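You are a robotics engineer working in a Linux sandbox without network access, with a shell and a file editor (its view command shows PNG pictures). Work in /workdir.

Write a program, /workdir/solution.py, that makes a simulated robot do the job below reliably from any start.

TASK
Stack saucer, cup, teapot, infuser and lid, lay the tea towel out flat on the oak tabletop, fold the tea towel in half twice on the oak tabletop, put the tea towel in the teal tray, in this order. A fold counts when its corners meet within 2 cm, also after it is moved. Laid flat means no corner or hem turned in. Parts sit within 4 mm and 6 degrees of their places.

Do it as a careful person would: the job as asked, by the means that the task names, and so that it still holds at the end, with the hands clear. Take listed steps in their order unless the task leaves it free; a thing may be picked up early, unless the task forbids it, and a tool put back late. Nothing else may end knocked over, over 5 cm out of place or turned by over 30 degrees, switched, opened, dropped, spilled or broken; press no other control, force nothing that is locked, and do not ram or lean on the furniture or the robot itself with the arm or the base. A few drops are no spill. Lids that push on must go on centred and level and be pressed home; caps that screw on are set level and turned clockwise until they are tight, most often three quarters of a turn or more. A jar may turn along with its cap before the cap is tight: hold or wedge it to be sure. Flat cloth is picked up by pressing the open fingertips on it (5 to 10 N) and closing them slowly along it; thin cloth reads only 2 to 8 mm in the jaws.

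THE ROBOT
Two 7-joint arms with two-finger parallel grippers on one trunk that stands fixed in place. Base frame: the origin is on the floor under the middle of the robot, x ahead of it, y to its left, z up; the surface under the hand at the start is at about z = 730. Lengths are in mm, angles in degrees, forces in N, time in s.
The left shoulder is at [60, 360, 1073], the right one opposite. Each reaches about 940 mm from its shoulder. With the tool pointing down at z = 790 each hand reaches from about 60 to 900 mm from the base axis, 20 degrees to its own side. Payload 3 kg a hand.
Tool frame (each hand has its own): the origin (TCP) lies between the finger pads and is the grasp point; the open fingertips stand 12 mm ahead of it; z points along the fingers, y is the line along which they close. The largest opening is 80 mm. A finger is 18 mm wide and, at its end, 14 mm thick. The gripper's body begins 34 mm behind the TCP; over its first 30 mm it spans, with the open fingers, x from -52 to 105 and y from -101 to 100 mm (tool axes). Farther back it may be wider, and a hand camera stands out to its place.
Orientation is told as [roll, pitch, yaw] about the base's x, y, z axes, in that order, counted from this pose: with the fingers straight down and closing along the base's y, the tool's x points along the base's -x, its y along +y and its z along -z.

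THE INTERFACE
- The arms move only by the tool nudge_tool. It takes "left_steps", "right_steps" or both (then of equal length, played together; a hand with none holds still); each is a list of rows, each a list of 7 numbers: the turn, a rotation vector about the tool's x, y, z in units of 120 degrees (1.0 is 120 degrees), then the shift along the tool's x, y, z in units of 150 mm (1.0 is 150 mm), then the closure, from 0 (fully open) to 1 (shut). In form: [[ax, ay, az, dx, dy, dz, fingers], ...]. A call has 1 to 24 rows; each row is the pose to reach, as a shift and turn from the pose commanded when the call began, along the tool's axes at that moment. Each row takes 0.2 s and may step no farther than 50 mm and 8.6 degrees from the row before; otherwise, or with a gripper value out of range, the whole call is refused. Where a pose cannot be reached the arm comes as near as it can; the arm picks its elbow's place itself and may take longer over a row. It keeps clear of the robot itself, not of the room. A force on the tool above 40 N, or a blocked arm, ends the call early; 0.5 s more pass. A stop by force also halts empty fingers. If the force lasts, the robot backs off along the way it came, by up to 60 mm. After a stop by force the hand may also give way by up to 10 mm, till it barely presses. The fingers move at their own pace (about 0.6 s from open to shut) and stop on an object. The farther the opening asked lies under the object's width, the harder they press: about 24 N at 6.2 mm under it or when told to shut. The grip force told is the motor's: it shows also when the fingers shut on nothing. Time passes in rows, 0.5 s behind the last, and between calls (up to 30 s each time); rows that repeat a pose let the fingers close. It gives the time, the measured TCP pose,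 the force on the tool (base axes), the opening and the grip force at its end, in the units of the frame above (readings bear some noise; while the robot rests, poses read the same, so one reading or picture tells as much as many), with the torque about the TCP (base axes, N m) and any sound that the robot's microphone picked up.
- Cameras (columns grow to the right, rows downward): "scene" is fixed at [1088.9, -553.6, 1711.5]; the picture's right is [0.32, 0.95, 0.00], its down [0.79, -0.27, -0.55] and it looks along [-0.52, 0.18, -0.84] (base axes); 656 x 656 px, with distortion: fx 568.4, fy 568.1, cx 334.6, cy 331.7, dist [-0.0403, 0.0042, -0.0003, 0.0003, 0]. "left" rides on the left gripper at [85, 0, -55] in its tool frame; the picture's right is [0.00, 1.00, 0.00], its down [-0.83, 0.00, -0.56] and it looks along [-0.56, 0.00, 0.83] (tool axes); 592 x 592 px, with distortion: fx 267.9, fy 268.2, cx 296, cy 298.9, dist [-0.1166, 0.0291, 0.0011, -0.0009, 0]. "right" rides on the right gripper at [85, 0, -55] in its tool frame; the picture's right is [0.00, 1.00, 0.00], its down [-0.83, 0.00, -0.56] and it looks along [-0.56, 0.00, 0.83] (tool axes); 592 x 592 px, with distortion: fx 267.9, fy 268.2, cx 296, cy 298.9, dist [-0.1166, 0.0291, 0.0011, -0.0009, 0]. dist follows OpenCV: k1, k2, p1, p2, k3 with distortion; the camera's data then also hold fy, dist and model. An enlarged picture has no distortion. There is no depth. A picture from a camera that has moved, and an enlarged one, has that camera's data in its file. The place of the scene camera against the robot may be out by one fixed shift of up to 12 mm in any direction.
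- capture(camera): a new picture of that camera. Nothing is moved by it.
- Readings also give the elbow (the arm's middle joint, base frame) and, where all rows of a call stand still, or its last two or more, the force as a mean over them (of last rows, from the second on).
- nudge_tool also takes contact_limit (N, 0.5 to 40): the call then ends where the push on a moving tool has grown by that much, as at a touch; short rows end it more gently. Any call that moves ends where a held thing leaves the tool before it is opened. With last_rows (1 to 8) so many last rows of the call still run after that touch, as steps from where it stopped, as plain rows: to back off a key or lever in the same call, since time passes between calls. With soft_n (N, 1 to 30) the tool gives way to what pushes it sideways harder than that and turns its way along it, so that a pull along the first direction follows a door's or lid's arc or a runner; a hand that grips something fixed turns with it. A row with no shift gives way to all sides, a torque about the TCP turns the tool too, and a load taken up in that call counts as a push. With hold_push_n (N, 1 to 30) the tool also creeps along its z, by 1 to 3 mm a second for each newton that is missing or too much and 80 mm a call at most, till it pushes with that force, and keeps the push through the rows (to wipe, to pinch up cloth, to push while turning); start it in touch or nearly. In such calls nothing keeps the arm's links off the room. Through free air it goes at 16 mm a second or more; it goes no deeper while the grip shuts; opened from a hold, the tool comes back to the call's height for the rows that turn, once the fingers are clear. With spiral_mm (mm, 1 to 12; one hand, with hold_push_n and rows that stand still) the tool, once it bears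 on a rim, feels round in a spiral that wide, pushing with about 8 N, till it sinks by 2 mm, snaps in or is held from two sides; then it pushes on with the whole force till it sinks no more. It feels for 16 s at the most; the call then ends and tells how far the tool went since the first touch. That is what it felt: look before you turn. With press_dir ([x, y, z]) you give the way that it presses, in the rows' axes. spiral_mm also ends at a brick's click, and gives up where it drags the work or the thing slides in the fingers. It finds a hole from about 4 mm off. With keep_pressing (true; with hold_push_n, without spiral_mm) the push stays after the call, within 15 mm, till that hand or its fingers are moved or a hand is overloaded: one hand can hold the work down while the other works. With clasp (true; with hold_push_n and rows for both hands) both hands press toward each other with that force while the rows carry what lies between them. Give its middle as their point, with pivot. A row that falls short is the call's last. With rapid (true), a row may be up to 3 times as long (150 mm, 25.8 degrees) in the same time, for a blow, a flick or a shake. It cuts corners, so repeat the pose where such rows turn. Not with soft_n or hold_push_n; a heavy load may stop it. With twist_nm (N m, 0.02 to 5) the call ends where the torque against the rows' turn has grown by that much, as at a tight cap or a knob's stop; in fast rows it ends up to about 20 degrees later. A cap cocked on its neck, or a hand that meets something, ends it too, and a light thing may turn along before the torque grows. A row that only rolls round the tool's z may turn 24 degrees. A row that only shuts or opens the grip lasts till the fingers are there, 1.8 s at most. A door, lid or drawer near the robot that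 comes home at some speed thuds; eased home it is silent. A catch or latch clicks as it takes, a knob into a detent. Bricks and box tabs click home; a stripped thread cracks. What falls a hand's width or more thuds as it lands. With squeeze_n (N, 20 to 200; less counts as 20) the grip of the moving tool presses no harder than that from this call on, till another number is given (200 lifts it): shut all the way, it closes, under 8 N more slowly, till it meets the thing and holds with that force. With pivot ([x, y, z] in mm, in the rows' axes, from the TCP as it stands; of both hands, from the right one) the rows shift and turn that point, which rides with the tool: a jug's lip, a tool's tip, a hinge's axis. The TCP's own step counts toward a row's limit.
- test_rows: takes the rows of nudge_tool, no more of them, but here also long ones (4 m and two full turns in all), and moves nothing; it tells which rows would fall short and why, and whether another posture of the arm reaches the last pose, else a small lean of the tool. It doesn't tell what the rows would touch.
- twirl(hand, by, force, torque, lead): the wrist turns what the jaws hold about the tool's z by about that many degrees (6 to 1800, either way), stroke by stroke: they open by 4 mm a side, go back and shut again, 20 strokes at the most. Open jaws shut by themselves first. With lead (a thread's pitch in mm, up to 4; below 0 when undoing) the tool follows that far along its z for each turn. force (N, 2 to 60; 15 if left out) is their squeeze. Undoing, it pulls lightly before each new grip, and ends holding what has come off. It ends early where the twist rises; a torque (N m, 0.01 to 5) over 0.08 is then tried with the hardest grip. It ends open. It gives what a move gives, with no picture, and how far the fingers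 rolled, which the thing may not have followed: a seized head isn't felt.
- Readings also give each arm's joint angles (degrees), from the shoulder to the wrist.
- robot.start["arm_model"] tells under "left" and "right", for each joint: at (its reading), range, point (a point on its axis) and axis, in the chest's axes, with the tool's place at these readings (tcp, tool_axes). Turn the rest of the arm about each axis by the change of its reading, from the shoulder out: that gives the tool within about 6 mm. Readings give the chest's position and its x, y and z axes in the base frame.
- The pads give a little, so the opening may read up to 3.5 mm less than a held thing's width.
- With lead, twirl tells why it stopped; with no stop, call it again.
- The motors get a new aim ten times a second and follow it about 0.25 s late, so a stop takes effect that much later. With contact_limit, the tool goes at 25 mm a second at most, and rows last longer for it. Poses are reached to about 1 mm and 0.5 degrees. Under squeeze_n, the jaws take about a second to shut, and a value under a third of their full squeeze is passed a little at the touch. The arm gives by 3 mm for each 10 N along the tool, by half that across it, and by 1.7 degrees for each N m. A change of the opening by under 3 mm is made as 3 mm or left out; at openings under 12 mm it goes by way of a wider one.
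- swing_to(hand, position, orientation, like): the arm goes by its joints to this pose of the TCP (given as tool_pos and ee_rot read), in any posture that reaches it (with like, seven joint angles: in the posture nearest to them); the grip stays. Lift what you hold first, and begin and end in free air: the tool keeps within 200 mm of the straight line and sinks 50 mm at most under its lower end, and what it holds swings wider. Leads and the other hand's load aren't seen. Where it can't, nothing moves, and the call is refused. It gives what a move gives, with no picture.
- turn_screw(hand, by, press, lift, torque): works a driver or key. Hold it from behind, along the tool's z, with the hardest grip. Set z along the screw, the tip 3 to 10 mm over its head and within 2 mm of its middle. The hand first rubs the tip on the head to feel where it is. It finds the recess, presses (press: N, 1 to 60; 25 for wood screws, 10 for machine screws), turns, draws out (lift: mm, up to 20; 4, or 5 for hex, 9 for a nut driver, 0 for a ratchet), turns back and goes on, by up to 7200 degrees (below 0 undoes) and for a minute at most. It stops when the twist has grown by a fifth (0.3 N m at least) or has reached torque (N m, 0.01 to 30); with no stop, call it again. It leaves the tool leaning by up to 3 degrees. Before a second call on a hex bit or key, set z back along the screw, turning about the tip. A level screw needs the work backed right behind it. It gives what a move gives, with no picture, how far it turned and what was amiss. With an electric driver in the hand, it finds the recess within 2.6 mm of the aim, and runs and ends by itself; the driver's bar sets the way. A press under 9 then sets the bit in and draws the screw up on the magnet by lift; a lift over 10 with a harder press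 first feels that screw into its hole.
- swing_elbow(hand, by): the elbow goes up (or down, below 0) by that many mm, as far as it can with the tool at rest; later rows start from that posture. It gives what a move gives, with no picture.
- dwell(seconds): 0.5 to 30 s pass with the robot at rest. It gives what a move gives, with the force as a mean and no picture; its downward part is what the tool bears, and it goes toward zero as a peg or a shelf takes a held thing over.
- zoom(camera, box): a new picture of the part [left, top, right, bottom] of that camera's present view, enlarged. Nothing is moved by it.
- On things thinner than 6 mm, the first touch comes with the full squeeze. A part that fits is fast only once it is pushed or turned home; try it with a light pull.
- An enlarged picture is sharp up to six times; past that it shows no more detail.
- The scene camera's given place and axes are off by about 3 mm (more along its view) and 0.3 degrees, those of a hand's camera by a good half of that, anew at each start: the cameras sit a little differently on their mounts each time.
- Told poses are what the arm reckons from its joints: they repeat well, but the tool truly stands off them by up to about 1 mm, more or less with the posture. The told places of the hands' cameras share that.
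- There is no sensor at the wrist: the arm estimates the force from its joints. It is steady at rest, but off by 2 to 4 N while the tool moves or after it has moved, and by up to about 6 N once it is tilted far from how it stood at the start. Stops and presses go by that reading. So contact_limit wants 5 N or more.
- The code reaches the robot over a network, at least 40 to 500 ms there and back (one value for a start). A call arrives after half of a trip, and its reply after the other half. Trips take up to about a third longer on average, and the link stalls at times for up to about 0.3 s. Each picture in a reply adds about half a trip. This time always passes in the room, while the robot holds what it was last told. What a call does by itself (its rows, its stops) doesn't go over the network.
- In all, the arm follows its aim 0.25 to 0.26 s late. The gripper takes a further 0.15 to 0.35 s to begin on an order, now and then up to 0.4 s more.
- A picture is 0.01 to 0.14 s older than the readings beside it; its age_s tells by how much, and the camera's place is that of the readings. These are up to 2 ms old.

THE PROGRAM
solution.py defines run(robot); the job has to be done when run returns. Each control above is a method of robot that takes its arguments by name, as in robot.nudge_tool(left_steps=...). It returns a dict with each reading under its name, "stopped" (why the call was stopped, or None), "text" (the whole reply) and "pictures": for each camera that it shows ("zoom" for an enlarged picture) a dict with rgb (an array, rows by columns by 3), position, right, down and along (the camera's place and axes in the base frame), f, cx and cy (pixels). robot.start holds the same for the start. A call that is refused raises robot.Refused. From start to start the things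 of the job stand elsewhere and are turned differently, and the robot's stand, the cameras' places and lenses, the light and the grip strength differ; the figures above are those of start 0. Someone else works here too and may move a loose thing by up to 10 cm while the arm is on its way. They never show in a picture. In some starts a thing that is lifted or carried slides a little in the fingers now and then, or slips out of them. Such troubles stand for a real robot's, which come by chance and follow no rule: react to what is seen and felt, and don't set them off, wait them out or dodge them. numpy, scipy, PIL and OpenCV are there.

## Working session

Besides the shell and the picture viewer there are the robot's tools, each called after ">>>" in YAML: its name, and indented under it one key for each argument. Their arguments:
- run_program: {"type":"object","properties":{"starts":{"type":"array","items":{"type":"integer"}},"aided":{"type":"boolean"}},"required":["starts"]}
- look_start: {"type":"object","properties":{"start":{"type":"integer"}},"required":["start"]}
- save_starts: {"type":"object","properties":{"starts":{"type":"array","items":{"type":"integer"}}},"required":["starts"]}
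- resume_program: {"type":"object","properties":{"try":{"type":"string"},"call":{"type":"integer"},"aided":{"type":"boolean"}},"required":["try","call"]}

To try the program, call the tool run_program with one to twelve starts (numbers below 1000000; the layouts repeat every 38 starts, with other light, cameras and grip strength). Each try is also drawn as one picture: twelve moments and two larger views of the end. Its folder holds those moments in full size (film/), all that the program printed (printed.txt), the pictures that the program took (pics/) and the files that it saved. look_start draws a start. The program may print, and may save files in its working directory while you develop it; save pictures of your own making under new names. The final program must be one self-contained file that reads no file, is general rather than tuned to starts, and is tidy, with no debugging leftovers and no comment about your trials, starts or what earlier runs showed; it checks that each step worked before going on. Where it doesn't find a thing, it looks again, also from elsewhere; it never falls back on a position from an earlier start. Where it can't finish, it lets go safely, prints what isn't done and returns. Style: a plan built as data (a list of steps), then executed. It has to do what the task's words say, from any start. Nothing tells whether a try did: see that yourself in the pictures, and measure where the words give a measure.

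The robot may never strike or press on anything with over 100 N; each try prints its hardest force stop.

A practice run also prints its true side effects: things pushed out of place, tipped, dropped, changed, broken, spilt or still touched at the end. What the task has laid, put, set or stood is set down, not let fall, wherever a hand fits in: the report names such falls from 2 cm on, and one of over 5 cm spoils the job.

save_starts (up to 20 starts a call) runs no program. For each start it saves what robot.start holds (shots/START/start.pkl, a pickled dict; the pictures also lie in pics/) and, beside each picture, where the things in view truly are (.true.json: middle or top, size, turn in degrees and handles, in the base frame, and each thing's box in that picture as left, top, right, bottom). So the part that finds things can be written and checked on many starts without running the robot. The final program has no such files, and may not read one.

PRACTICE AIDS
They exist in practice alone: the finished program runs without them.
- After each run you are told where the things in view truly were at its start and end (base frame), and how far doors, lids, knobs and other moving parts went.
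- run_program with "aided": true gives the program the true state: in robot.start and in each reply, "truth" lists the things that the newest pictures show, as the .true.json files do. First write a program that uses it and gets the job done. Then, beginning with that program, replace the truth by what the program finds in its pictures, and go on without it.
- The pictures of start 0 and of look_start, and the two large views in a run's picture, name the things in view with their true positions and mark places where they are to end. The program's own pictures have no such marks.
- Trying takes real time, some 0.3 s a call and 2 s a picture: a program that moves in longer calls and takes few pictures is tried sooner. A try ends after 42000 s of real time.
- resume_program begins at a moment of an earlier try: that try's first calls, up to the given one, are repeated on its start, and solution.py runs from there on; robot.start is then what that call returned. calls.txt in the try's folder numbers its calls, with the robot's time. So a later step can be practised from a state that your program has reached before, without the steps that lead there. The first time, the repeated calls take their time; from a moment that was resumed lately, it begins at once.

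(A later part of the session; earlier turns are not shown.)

```bash
cd /workdir; ls; wc -l dev/*.py; cat dev/b.sh
```

```text
dev
old
pics
runs
shots
solution.py
start0
view
    26 dev/air.py
   382 dev/cloth.py
   353 dev/core.py
    11 dev/crop.py
    71 dev/dbg.py
    12 dev/e1.py
    22 dev/e10.py
    19 dev/e11.py
    18 dev/e12.py
    11 dev/e13.py
    34 dev/e14.py
    48 dev/e2.py
    45 dev/e20.py
    15 dev/e21.py
    22 dev/e22.py
    19 dev/e23.py
    25 dev/e24.py
    57 dev/e25.py
    83 dev/e26.py
    96 dev/e27.py
   107 dev/e28.py
   105 dev/e29.py
    42 dev/e3.py
    25 dev/e30.py
     7 dev/e31.py
    18 dev/e32.py
    25 dev/e33.py
    20 dev/e4.py
    10 dev/e5.py
    13 dev/e6.py
    16 dev/e7.py
    19 dev/e8.py
    26 dev/e9.py
    53 dev/ex.py
    47 dev/f1.py
    34 dev/fake.py
   172 dev/fold.py
    23 dev/ik.py
   188 dev/job.py
    36 dev/ld.py
    60 dev/lib0.py
    11 dev/m1.py
    21 dev/m2.py
    84 dev/mock.py
    10 dev/mont.py
    30 dev/p1.py
     9 dev/p10.py
    10 dev/p11.py
    14 dev/p12.py
    16 dev/p13.py
     8 dev/p14.py
     9 dev/p15.py
    23 dev/p2.py
    25 dev/p3.py
    10 dev/p4.py
     9 dev/p5.py
    18 dev/p6.py
    18 dev/p7.py
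     9 dev/p8.py
    16 dev/p9.py
    25 dev/plan1.py
    11 dev/plan2.py
     9 dev/plan3.py
    20 dev/poses.py
    11 dev/show.py
   128 dev/sight.py
   228 dev/stack.py
    22 dev/summ.py
    17 dev/summ2.py
   192 dev/tea.py
    25 dev/top.py
   410 dev/towel.py
    82 dev/towel_oldfold.py
    18 dev/tv.py
    49 dev/x27.py
    60 dev/x28.py
    58 dev/x29.py
  4130 total
#!/bin/bash
cd /workdir/dev; cat core.py sight.py tea.py job.py stack.py $(ls cloth.py towel.py fold.py 2>/dev/null) dbg.py poses.py $1.py > ../solution.py; python -c "import ast;ast.parse(open('../solution.py').read())"
```

```bash
cd /workdir; cat dev/core.py
```

```text
import time
from dataclasses import dataclass
from itertools import combinations, product

import cv2
import numpy as np
from scipy import ndimage, optimize
from scipy.spatial.transform import Rotation

HANDS = ("left", "right")
TABLE_Z = 730.0
UP = np.array([0.0, 0.0, 1.0])
TOOL_DOWN = np.diag([-1.0, 1.0, -1.0])
SHOULDER = {"left": np.array([60.0, 360.0, 1073.0]), "right": np.array([60.0, -360.0, 1073.0])}
CAMERA_AT = np.array([85.0, 0.0, -55.0])
CAMERA_AXES = np.array([[0.0, 1.0, 0.0], [-0.8281, 0.0, -0.5606], [-0.5606, 0.0, 0.8281]])
TIP = 12.0
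OPEN = 80.0
HAND_BODY = np.array([(x, y, z) for x in (-35, 35) for y in (-101, -50, 0, 50, 101) for z in (-34, -100)]
                     + [(x, y, z) for x in (-52, 70, 105) for y in (-22, 22) for z in (-34, -85)]
                     + [(55 * np.cos(a), 55 * np.sin(a), z) for a in np.arange(8) * np.pi / 4 for z in (-140, -210)])
BALLS = np.array([50.0, 50.0, 42.0, 55.0, 62.0, 65.0, 60.0, 60.0, 65.0, 70.0, 85.0])
LEANS = np.array(sorted(np.arange(-36.0, 66.0, 4.0), key=abs))
IMPOSSIBLE = 1e4


# ---------------------------------------------------------------- geometry

def norm(v):
    return np.linalg.norm(v, axis=-1)


def unit(v):
    v = np.asarray(v, float)
    return v / np.maximum(norm(v), 1e-9)[..., None]


def wrap(angle, period=360.0):
    return (angle + period / 2) % period - period / 2


def heading(v):
    return np.degrees(np.arctan2(v[..., 1], v[..., 0]))


def bearing(angle):
    angle = np.radians(angle)
    return np.stack([np.cos(angle), np.sin(angle), 0.0 * angle], -1)


def lacking(value, wanted, scale=10.0):
    """A cost that grows as a value falls short of what is wanted."""
    return (np.maximum(wanted - value, 0.0) / scale) ** 2


def ramp(x, low, high):
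    return np.clip((x - low) / (high - low), 0.0, 1.0)


def at_height(p, z):
    return np.asarray(p, float) * [1.0, 1.0, 0.0] + UP * z


def turn(axis, angle):
    x, y, z = unit(axis)
    cross = np.array([[0.0, -z, y], [z, 0.0, -x], [-y, x, 0.0]])
    return np.eye(3) + np.sin(np.radians(angle)) * cross + (1 - np.cos(np.radians(angle))) * cross @ cross


def tipped(axis):
    """The shortest turn that takes the vertical to this axis."""
    return turn((-axis[1], axis[0], 0.0), np.degrees(np.arccos(np.clip(axis[2], -1, 1))))


def angle_between(a, b):
    return float(np.degrees(Rotation.from_matrix(a.T @ b).magnitude()))


def tool_axes(yaw, lean=0.0, toward=None):
    """Fingers down at this yaw, then leant so that they point toward the given heading."""
    toward = yaw if toward is None else toward
    return turn(bearing(toward - 90), lean) @ turn(UP, yaw) @ TOOL_DOWN


def yaw_of(axes):
    """The yaw that tool_axes was given for these axes."""
    return heading(tipped(-axes[:, 2]).T @ axes[:, 1]) - 90.0


def other(hand):
    return "left" if hand == "right" else "right"


def azimuth(hand, p):
    return heading(p - SHOULDER[hand])


def wrist_roll(hand, p, yaw):
    """How far the last joint stands from the middle of its range at this yaw (it ends at 164)."""
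    return wrap(yaw - azimuth(hand, p) - (45.0 if hand == "right" else -45.0))


def wrist_centre(hand, p, pointing):
    """Where the arm's wrist is when the fingers point this way at p."""
    forearm = unit(bearing(azimuth(hand, p - 207.0 * pointing)) - 0.3 * UP)
    return p - 207.0 * pointing - 88.0 * unit(forearm - pointing * np.sum(forearm * pointing, -1, keepdims=True))


def spare_reach(hand, p, pointing=-UP):
    """How far the arm is from being fully stretched or fully bent."""
    distance = norm(wrist_centre(hand, p, pointing) - SHOULDER[hand])
    return np.minimum(distance - 228.0, 712.0 - distance)


def strain(hand, p, axes):
    """A cost that grows as a pose nears the limits of the arm and is huge beyond them."""
    spare = (spare_reach(hand, p, axes[:, 2]) / 40.0, (160.0 - abs(wrist_roll(hand, p, yaw_of(axes)))) / 30.0)
    return sum(30.0 * lacking(x, 1.0, 1.0) + (x < 0) * IMPOSSIBLE for x in spare)


def pointing_for_reach(hand, p, aside=0.0):
    """The way the tool points at p with the least lean along the arm, and whether it reaches at all."""
    p, leans = p[..., None, :], np.radians(LEANS)[:, None]
    pointings = unit(bearing(azimuth(hand, p)) * np.sin(leans) - UP * np.cos(leans) + (aside * np.ones(3))[..., None, :])
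    spare = np.minimum(spare_reach(hand, p, pointings), 10.0)
    return np.take_along_axis(pointings, np.argmax(spare, -1)[..., None, None], -2)[..., 0, :], spare.max(-1) > 5.0


def leant_for_reach(hand, p, yaw, aside=0.0):
    return tipped(-pointing_for_reach(hand, p, aside)[0]) @ tool_axes(yaw)


def tool_sides(pointing, yaw):
    """The ways from a tool's axis to its camera and along which it closes."""
    across = unit(np.cross(bearing(yaw), pointing))
    return np.cross(across, pointing), across


def arm_balls(hand, p, pointing, yaw):
    """The middles of balls, with the radii BALLS, that cover the arm from the gripper to the shoulder."""
    shoulder, wrist = SHOULDER[hand], wrist_centre(hand, p, pointing)
    outward, distance = unit(wrist - shoulder), np.clip(norm(wrist - shoulder), 100.0, 718.0)[..., None]
    along = (326.0 ** 2 - 393.0 ** 2 + distance ** 2) / (2 * distance)
    elbow = shoulder + outward * along + unit(UP - outward * outward[..., 2:]) * np.sqrt(326.0 ** 2 - along ** 2)
    body, (camera, across) = p - 66.0 * pointing, tool_sides(pointing, yaw)
    return np.stack(np.broadcast_arrays(body - 62.0 * across, body + 62.0 * across, body + 70.0 * camera,
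                                        p - 130.0 * pointing, p - 207.0 * pointing, *np.linspace(wrist, elbow, 4),
                                        (elbow + shoulder) / 2, shoulder), -2)


def posed_balls(hand, p, axes):
    return arm_balls(hand, p, axes[:, 2], yaw_of(axes))


def arm_gap(first, second):
    """How far the balls of two arms stay apart; a single point stands for a shoulder."""
    radii = BALLS[:, None] + BALLS[-second.shape[-2]:]
    return (norm(first[..., :, None, :] - second[..., None, :, :]) - radii).min((-1, -2))


def crowding(first, second):
    """A cost that grows as the two arms near each other."""
    gap = arm_gap(first, second)
    return lacking(gap, 110.0, 12.0) + (gap < 12.0) * IMPOSSIBLE


def hand_points(p, axes, gap):
    """Points on the outside of the fingers, the gripper, its camera and the wrist."""
    fingers = [(x, side * (gap / 2 + y), z) for x in (-9, 9) for side in (-1, 1)
               for y, z in ((0, TIP), (14, TIP), (22, -15))]
    return p + np.vstack([fingers, HAND_BODY]) @ axes.T


# ---------------------------------------------------------------- cameras

class View:
    """A picture with its camera model. A hand's camera is given the opening of its fingers.

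    tones holds redness, yellowness and brightness, all logarithmic so that shade changes only the last.
    """

    def __init__(self, picture, gap=None):
        self.rgb = np.asarray(picture["rgb"])
        self.origin = np.asarray(picture["position"], float)
        self.axes = np.array([picture["right"], picture["down"], picture["along"]], float)
        self.focal = np.array([picture["f"], picture.get("fy") or picture["f"]], float)
        self.centre = np.array([picture["cx"], picture["cy"]], float)
        dist = picture.get("dist")
        self.dist = np.zeros(5) if dist is None else np.asarray(dist, float)
        self.gap = gap
        r, g, b = np.moveaxis(np.log(cv2.GaussianBlur(self.rgb.astype(np.float32), (0, 0), 0.7) + 4.0), -1, 0)
        self.tones = np.stack([r - g, g - b, (r + g + b) / 3], -1)

    def distort(self, xy):
        k1, k2, p1, p2, k3 = self.dist
        x, y = xy[..., 0], xy[..., 1]
        r2 = np.minimum(x * x + y * y, 6.0)
        k = 1 + r2 * (k1 + r2 * (k2 + r2 * k3))
        return np.stack([x * k + 2 * p1 * x * y + p2 * (r2 + 2 * x * x),
                         y * k + p1 * (r2 + 2 * y * y) + 2 * p2 * x * y], -1)

    def slopes(self, points):
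        local = (np.asarray(points, float) - self.origin) @ self.axes.T
        return local[..., :2] / np.maximum(local[..., 2:], 1e-3)

    def project(self, points):
        return self.distort(self.slopes(points)) * self.focal + self.centre

    def sample(self, image, points):
        """The image's values at these points, and which of them lie in the picture clear of the hand."""
        xy = self.slopes(points)
        pixels = self.distort(xy) * self.focal + self.centre
        seen = np.all((pixels >= 1) & (pixels <= np.array(self.rgb.shape[1::-1]) - 2), -1)
        if self.gap is not None:
            across, down = np.abs(xy[..., 0]), xy[..., 1]
            beside = across * (100.0 - 45.0 * np.clip(down - 0.3, 0, 1)) - self.gap / 2
            seen &= (down < 0.2) | ((down < 0.72) & ((beside < -3.0) | (beside > 22.0 + 45.0 * (down - 0.2))))
        flat = np.clip(pixels, -9, 9999).reshape(-1, 2).astype(np.float32)
        padded = np.resize(flat, (len(flat) // 1024 + 1, 1024, 2))
        values = cv2.remap(image, padded, None, cv2.INTER_LINEAR, borderMode=cv2.BORDER_REPLICATE)
        return values.reshape(-1, *image.shape[2:])[:len(flat)].reshape(seen.shape + image.shape[2:]), seen


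# ---------------------------------------------------------------- motion

class Rig:
    """The robot, driven by absolute poses in the base frame."""

    def __init__(self, robot):
        self.robot = robot
        self.reading = robot.start
        self.aim = {hand: self.pose(hand) for hand in HANDS}
        self.gap = {hand: self.width(hand) if self.width(hand) > 10 else 0.0 for hand in HANDS}
        self.cast = {}

    def call(self, control, **arguments):
        reply = getattr(self.robot, control)(**arguments)
        if "left_tool_pos" in reply:
            self.reading = reply
        return reply

    def pose(self, hand):
        rotation = Rotation.from_euler("xyz", self.reading[hand + "_ee_rot"], degrees=True)
        return np.array(self.reading[hand + "_tool_pos"], float), rotation.as_matrix() @ TOOL_DOWN

    def width(self, hand):
        return float(self.reading[hand + "_width"])

    def force(self, hand):
        return np.array(self.reading.get(hand + "_mean force", self.reading[hand + "_wrist_force"]), float)

    def view(self, camera, picture):
        view = View(picture, self.width(camera) if camera in HANDS else None)
        view.tones -= self.cast.get(camera, 0.0)
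        return view

    def capture(self, camera):
        return self.view(camera, self.call("capture", camera=camera)["pictures"][camera])

    def zoom(self, hand, point, radius):
        """An enlarged picture of the hand's camera that shows so many mm round a point."""
        p, axes = self.pose(hand)
        lens = View(self.robot.start["pictures"][hand])
        local = CAMERA_AXES @ (axes.T @ (point - p) - CAMERA_AT)
        half = float(np.clip(lens.focal[0] * radius * norm(local) / local[2] ** 2, 50, 290))
        middle = np.clip(lens.distort(local[:2] / local[2]) * lens.focal + lens.centre, half, lens.rgb.shape[0] - half)
        box = [int(x) for x in (*(middle - half), *(middle + half))]
        return self.view(hand, self.call("zoom", camera=hand, box=box)["pictures"]["zoom"])

    def samples(self, legs, step, swing):
        """Cuts legs ({hand: (position, axes, gap)}, None = as before) into rows that the arms may take."""
        hands = [hand for hand in HANDS if any(hand in leg for leg in legs)]
        now = {hand: (*self.aim[hand], self.gap[hand]) for hand in hands}
        rows = []
        for leg in legs:
            goal = {}
            for hand in hands:
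                wanted = tuple(leg.get(hand, ())) + (None,) * 3
                goal[hand] = tuple(old if new is None else new for old, new in zip(now[hand], wanted))
            count = leg.get("rows", 1)
            for hand in hands:
                count = max(count, norm(goal[hand][0] - now[hand][0]) / step,
                            angle_between(now[hand][1], goal[hand][1]) / swing)
            count = int(np.ceil(count - 0.01))
            for share in np.arange(1, count + 1) / max(count, 1):
                row = {}
                for hand in hands:
                    (p, axes, gap), (q, goal_axes, goal_gap) = now[hand], goal[hand]
                    spin = Rotation.from_matrix(axes.T @ goal_axes).as_rotvec()
                    row[hand] = (p + (q - p) * share, axes @ Rotation.from_rotvec(spin * share).as_matrix(),
                                 gap + (goal_gap - gap) * share)
                rows.append(row)
            now = goal
        return rows

    def steps(self, hand, rows):
        """A hand's rows as the robot takes them, with turns that go on past half a round."""
        (origin, base), spin, steps = self.aim[hand], np.zeros(3), []
        for p, axes, gap in (row[hand] for row in rows):
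            short = Rotation.from_matrix(base.T @ axes).as_rotvec(degrees=True)
            spin = min(short, short - 360.0 * unit(short), key=lambda option: norm(option - spin))
            closure = np.clip(round(1 - gap / OPEN, 6), 0, 1)
            steps.append([float(v) for v in (*spin / 120.0, *base.T @ (p - origin) / 150.0, closure)])
        return steps

    def play(self, legs, step=48.0, swing=8.4, **options):
        """Runs the legs. Tells whether the hands got to their end."""
        rows = self.samples(legs, step, swing)
        while rows:
            part, rows = rows[:21], rows[21:]
            reply = self.call("nudge_tool", **{hand + "_steps": self.steps(hand, part) for hand in part[0]}, **options)
            arrived = not reply["stopped"]
            for hand, (p, axes, gap) in part[-1].items():
                true_p, true_axes = self.pose(hand)
                near = norm(true_p - p) < 15.0 and angle_between(true_axes, axes) < 4.0
                exact = near and not reply["stopped"] and "hold_push_n" not in options
                self.aim[hand] = (p, axes) if exact else (true_p, true_axes)
                self.gap[hand] = gap
                arrived = arrived and near
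            if not arrived:
                return False
        return True

    def can(self, legs):
        """Whether the arms would get through these legs without coming near each other."""
        gaps = [arm_gap(*(posed_balls(hand, *row.get(hand, self.aim[hand])[:2]) for hand in HANDS))
                for row in [{}] + self.samples(legs, 60.0, 30.0)]
        if min(gaps) < min(5.0, gaps[0] - 3.0):
            return False
        rows = self.samples(legs, 1500.0, 200.0)[:24]
        reply = self.call("test_rows", **{hand + "_steps": self.steps(hand, rows) for hand in rows[0]})
        return not any("would fall short" in key for key in reply)

    def settle(self, *hands):
        """Lets the hands come to rest and counts further steps from where they truly are."""
        self.play([{hand: () for hand in hands}])
        for hand in hands:
            self.aim[hand] = self.pose(hand)

    def route(self, hand, start, goal, gap=None, parts=4):
        """Poses from start to goal that keep off the shoulder and turn the wrist the way its joint allows."""
        ends = [(norm(p[:2] - SHOULDER[hand][:2]), azimuth(hand, p), p[2], wrist_roll(hand, p, yaw_of(axes)),
                 *axes[:, 2]) for p, axes in (start, goal)]
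        poses = []
        for radius, angle, z, roll, *pointing in np.linspace(*np.array(ends), parts + 1)[1:-1]:
            p = at_height(SHOULDER[hand] + bearing(angle) * radius, z)
            yaw = roll - wrist_roll(hand, p, 0.0)
            axes = tipped(-unit(pointing)) @ tool_axes(yaw)
            poses.append((p, axes if spare_reach(hand, p, axes[:, 2]) > 4.0 else leant_for_reach(hand, p, yaw), gap))
        return poses + [(*goal, gap)]

    def move(self, hand, *poses, **options):
        return self.play([{hand: pose} for pose in poses], **options)
```

```bash
cd /workdir; cat dev/job.py
```

```text
# ---------------------------------------------------------------- the workplace

RANKS = np.array([0, 1, 2, 3, 5, 7, 10, 15, 22, 32, 50, 80, 120, 200])


class Failed(Exception):
    """A step did not come out as it should."""


class Job:
    """The robot together with what it has found out about the table."""

    def __init__(self, robot):
        self.rig = Rig(robot)
        self.table = self.tray = self.tea_tray = self.towel = self.outline = None
        self.placings, self.homes, self.under, self.cornered = {}, {}, {}, set()

    def holds(self, hand):
        return self.rig.gap[hand] < 8.0 and self.rig.width(hand) > 0.6

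    def free_hands(self):
        return [hand for hand in HANDS if not self.holds(hand)]

    def posts(self, skip=()):
        """What stands on the table, as upright cylinders: x, y, radius, top."""
        posts = [(0.0, 0.0, 0.0, 0.0)]
        for part, placing in self.placings.items():
            if part not in skip:
                posts.append((*placing.foot[:2], part.radius, placing.foot[2] + part.height))
                posts += [(*(placing.foot + bearing(placing.handle) * r)[:2], 8.0, placing.foot[2] + h + 6.0)
                          for r, h in part.limbs]
        for frame, half, height in ((self.tray, TRAY_HALF, TRAY_RIM), (self.tea_tray, TEA_TRAY_HALF, TEA_TRAY_RIM)):
            if frame:
                rim = frame.grid(*half, half[0] / 8)
                posts += [(*p[:2], 6.0, TABLE_Z + height) for p in (*rim[0], *rim[-1], *rim[:, 0], *rim[:, -1])]
        return np.array(posts)

    def clearance(self, p, axes, gap, posts):
        """How far the hand stays from the posts, from the table and from whatever lies beyond its far edge."""
        points = hand_points(p, axes, gap)
        beside = norm(points[:, None, :2] - posts[:, :2]) - posts[:, 2]
        room = min(np.maximum(beside, points[:, None, 2] - posts[:, 3]).min(),
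                   points[-len(HAND_BODY):, 2].min() - TABLE_Z)
        return min(room, TABLE_HALF[0] - self.table.local(points)[:, 0].max()) if self.table else room

    def pose_cost(self, hand, p, axes, gap, posts):
        """The arm's strain in a pose plus a cost for coming near anything, the other arm included if it is busy."""
        cost = strain(hand, p, axes)
        if cost < IMPOSSIBLE:
            room = self.clearance(p, axes, gap, posts)
            cost += 10.0 * lacking(room, 25.0) + (room < 4.0) * IMPOSSIBLE
            arm = posed_balls(other(hand), *self.rig.aim[other(hand)])
            cost += crowding(posed_balls(hand, p, axes), arm if self.holds(other(hand)) else arm[-1:])
        return cost

    def turn_cost(self, hand, p, axes):
        """A small cost for the turn of the wrist that the way to a pose takes."""
        here, now = self.rig.aim[hand]
        return abs(wrist_roll(hand, p, yaw_of(axes)) - wrist_roll(hand, here, yaw_of(now))) / 30.0

    def way(self, hand, p, axes, gap):
        """The poses of the lowest way to a pose that passes over everything."""
        here, now = self.rig.aim[hand]
        posts = self.posts()
        for floor in np.arange(TABLE_Z + 60.0, TABLE_Z + 330.0, 40.0):
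            start, goal = ((at_height(q, max(q[2], floor)), r) for q, r in ((here, now), (p, axes)))
            poses = self.rig.route(hand, start, goal, gap, 8)
            if all(self.clearance(q, r, OPEN, posts) > 25.0 for q, r, _ in poses):
                break
        return [start, *self.rig.route(hand, start, goal, gap), (p, axes)]

    def legs_to(self, goals):
        """The legs that take empty hands to poses, given as {hand: (position, axes, gap)}."""
        ways = {hand: self.way(hand, *goal) for hand, goal in goals.items()}
        return [dict(zip(ways, poses), rows=0) for poses in zip(*ways.values())] + [{hand: () for hand in goals}]

    def go(self, goals):
        if not self.rig.play(self.legs_to(goals)):
            raise Failed("the way of the " + " and the ".join(goals) + " hand was barred")

    def go_to_best(self, options):
        """Takes a hand to the cheapest option (cost, hand, position, axes) that a dry run finds a way to."""
        options = sorted((option for option in options if option[0] < IMPOSSIBLE), key=lambda option: option[0])
        for rank in RANKS[RANKS < len(options)]:
            _, hand, p, axes = options[rank]
            self.park(other(hand))
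            if self.rig.can(self.legs_to({hand: (p, axes, OPEN)})):
                self.go({hand: (p, axes, OPEN)})
                return hand
        raise Failed("no hand gets to where it could look from")

    def park(self, *hands):
        """Takes those of these hands that are free out of the way."""
        goals = {}
        for hand in hands:
            angle = 50.0 if hand == "left" else -50.0
            p = at_height(SHOULDER[hand] + bearing(angle) * 350.0, 1090.0)
            if not self.holds(hand) and norm(self.rig.aim[hand][0] - p) > 20.0:
                goals[hand] = (p, tool_axes(angle), OPEN)
        for _ in range(3):
            if not goals or self.rig.can(self.legs_to(goals)):
                break
            for hand in goals:
                self.back_away(hand)
        if goals:
            self.go(goals)

    def back_away(self, hand):
        """Moves a hand a little, the way that takes its arm farthest from the other one."""
        rig, posts, options = self.rig, self.posts(), []
        (p, axes), arm = rig.aim[hand], posed_balls(other(hand), *self.rig.aim[other(hand)])
        room = min(self.clearance(p, axes, rig.gap[hand], posts) - 1.0, 20.0)
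        for angle, up in product(np.arange(0.0, 360.0, 30.0), (0.0, 60.0, 140.0)):
            q = p + bearing(angle) * 130.0 + UP * up
            pose = (q, leant_for_reach(hand, q, yaw_of(axes)))
            if all(self.clearance(*row[hand], posts) > room for row in rig.samples([{hand: pose}], 30.0, 15.0)):
                options.append((strain(hand, *pose) - arm_gap(posed_balls(hand, *pose), arm), pose))
        options.sort(key=lambda option: option[0])
        for rank in RANKS[RANKS < len(options)]:
            if rig.can([{hand: options[rank][1]}]):
                rig.move(hand, options[rank][1])
                return

    def look(self, target, distance):
        """A picture of a point from above, by the hand that gets there best."""
        posts, options = self.posts(), []
        for hand, yaw, lean in product(self.free_hands(), np.arange(0.0, 360.0, 20.0), (-17.0, -8.0, 0.0, 10.0, 20.0, 30.0)):
            axes = tool_axes(yaw, lean)
            p = target - axes @ (unit((-0.3, 0.0, 1.0)) * distance + CAMERA_AT)
            cost = self.pose_cost(hand, p, axes, OPEN, posts) + self.turn_cost(hand, p, axes) + (lean + 17.0) / 2
            options.append((cost + norm(p - self.rig.aim[hand][0]) / 60.0, hand, p, axes))
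        return self.capture(self.go_to_best(options))

    def hover(self, target, distance, hands=HANDS, last=None):
        """Takes a hand over a point, so that its wrist can turn half round there, to about the yaw last."""
        posts, options = self.posts(), []
        for hand, yaw, lean in product(hands, np.arange(0.0, 360.0, 15.0), (0.0, -12.0, 12.0, -24.0, 24.0)):
            pair = [tool_axes(yaw + half_turn, lean, azimuth(hand, target)) for half_turn in (180.0, 0.0)]
            p = target - pair[0][:, 2] * distance
            cost = sum(self.pose_cost(hand, p, axes, OPEN, posts) for axes in pair) + abs(lean)
            cost += self.turn_cost(hand, p, pair[0]) + (0.0 if last is None else abs(wrap(yaw - last)) / 10.0)
            options.append((cost + norm(p - self.rig.aim[hand][0]) / 60.0, hand, p, pair[0]))
        return self.go_to_best(options)

    def turn_half_round(self, hand):
        """Two looks half a turn apart cancel how the camera sits on its mount."""
        p, axes = self.rig.aim[hand]
        roll = np.copysign(90.0, wrist_roll(hand, p, yaw_of(axes)))
        self.rig.move(hand, (p, axes @ turn(UP, roll)), (p, axes @ turn(UP, 2 * roll)), (), swing=20.0)

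    def capture(self, camera):
        """A picture in white light; a camera's first one of the tabletop tells its colour cast."""
        view = self.rig.capture(camera)
        if self.table and camera not in self.rig.cast:
            cast = colour_cast(view, self.table)
            if cast is not None:
                self.rig.cast[camera] = cast
                view.tones -= cast
        return view


def survey(job):
    """Finds the table, the trays and the tea things."""
    rig = job.rig
    views = [rig.view(camera, picture) for camera, picture in rig.robot.start["pictures"].items()]
    job.table = job.table or find_table(views)
    if job.table is None:
        job.park(*HANDS)
        views += [rig.capture("scene")] + [job.look(np.array([520.0, y, TABLE_Z]), 420.0) for y in (-250.0, 250.0)]
        job.table = find_table(views)
    if job.table is None:
        raise Failed("the table was not found")
    views = [job.look(job.table.at(-60.0, v), 400.0) for v in (-220.0, 240.0)]
    job.table = find_table(views + [rig.view("scene", rig.robot.start["pictures"]["scene"])]) or job.table
    for u, v in ((40.0, 280.0), (-60.0, 0.0), (-150.0, 300.0), (60.0, -240.0)):
        views.append(job.look(job.table.at(u, v), 370.0))
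        job.tray = find_tray(views, job.table, tealness, TRAY_HALF, TRAY_RIM)
        job.tea_tray = find_tray(views, job.table, brownness, TEA_TRAY_HALF, TEA_TRAY_RIM)
        job.placings = search_parts(views, PARTS, job.table)
        if job.tray and job.tea_tray and len(job.placings) == len(PARTS):
            break
    else:
        raise Failed("a tray or one of the tea things was not found")
    for part in (CUP, TEAPOT):
        job.placings[part].handle = handle_heading(views, part, job.placings[part])
    job.towel = job.table.at(-60.0, 0.0)
```

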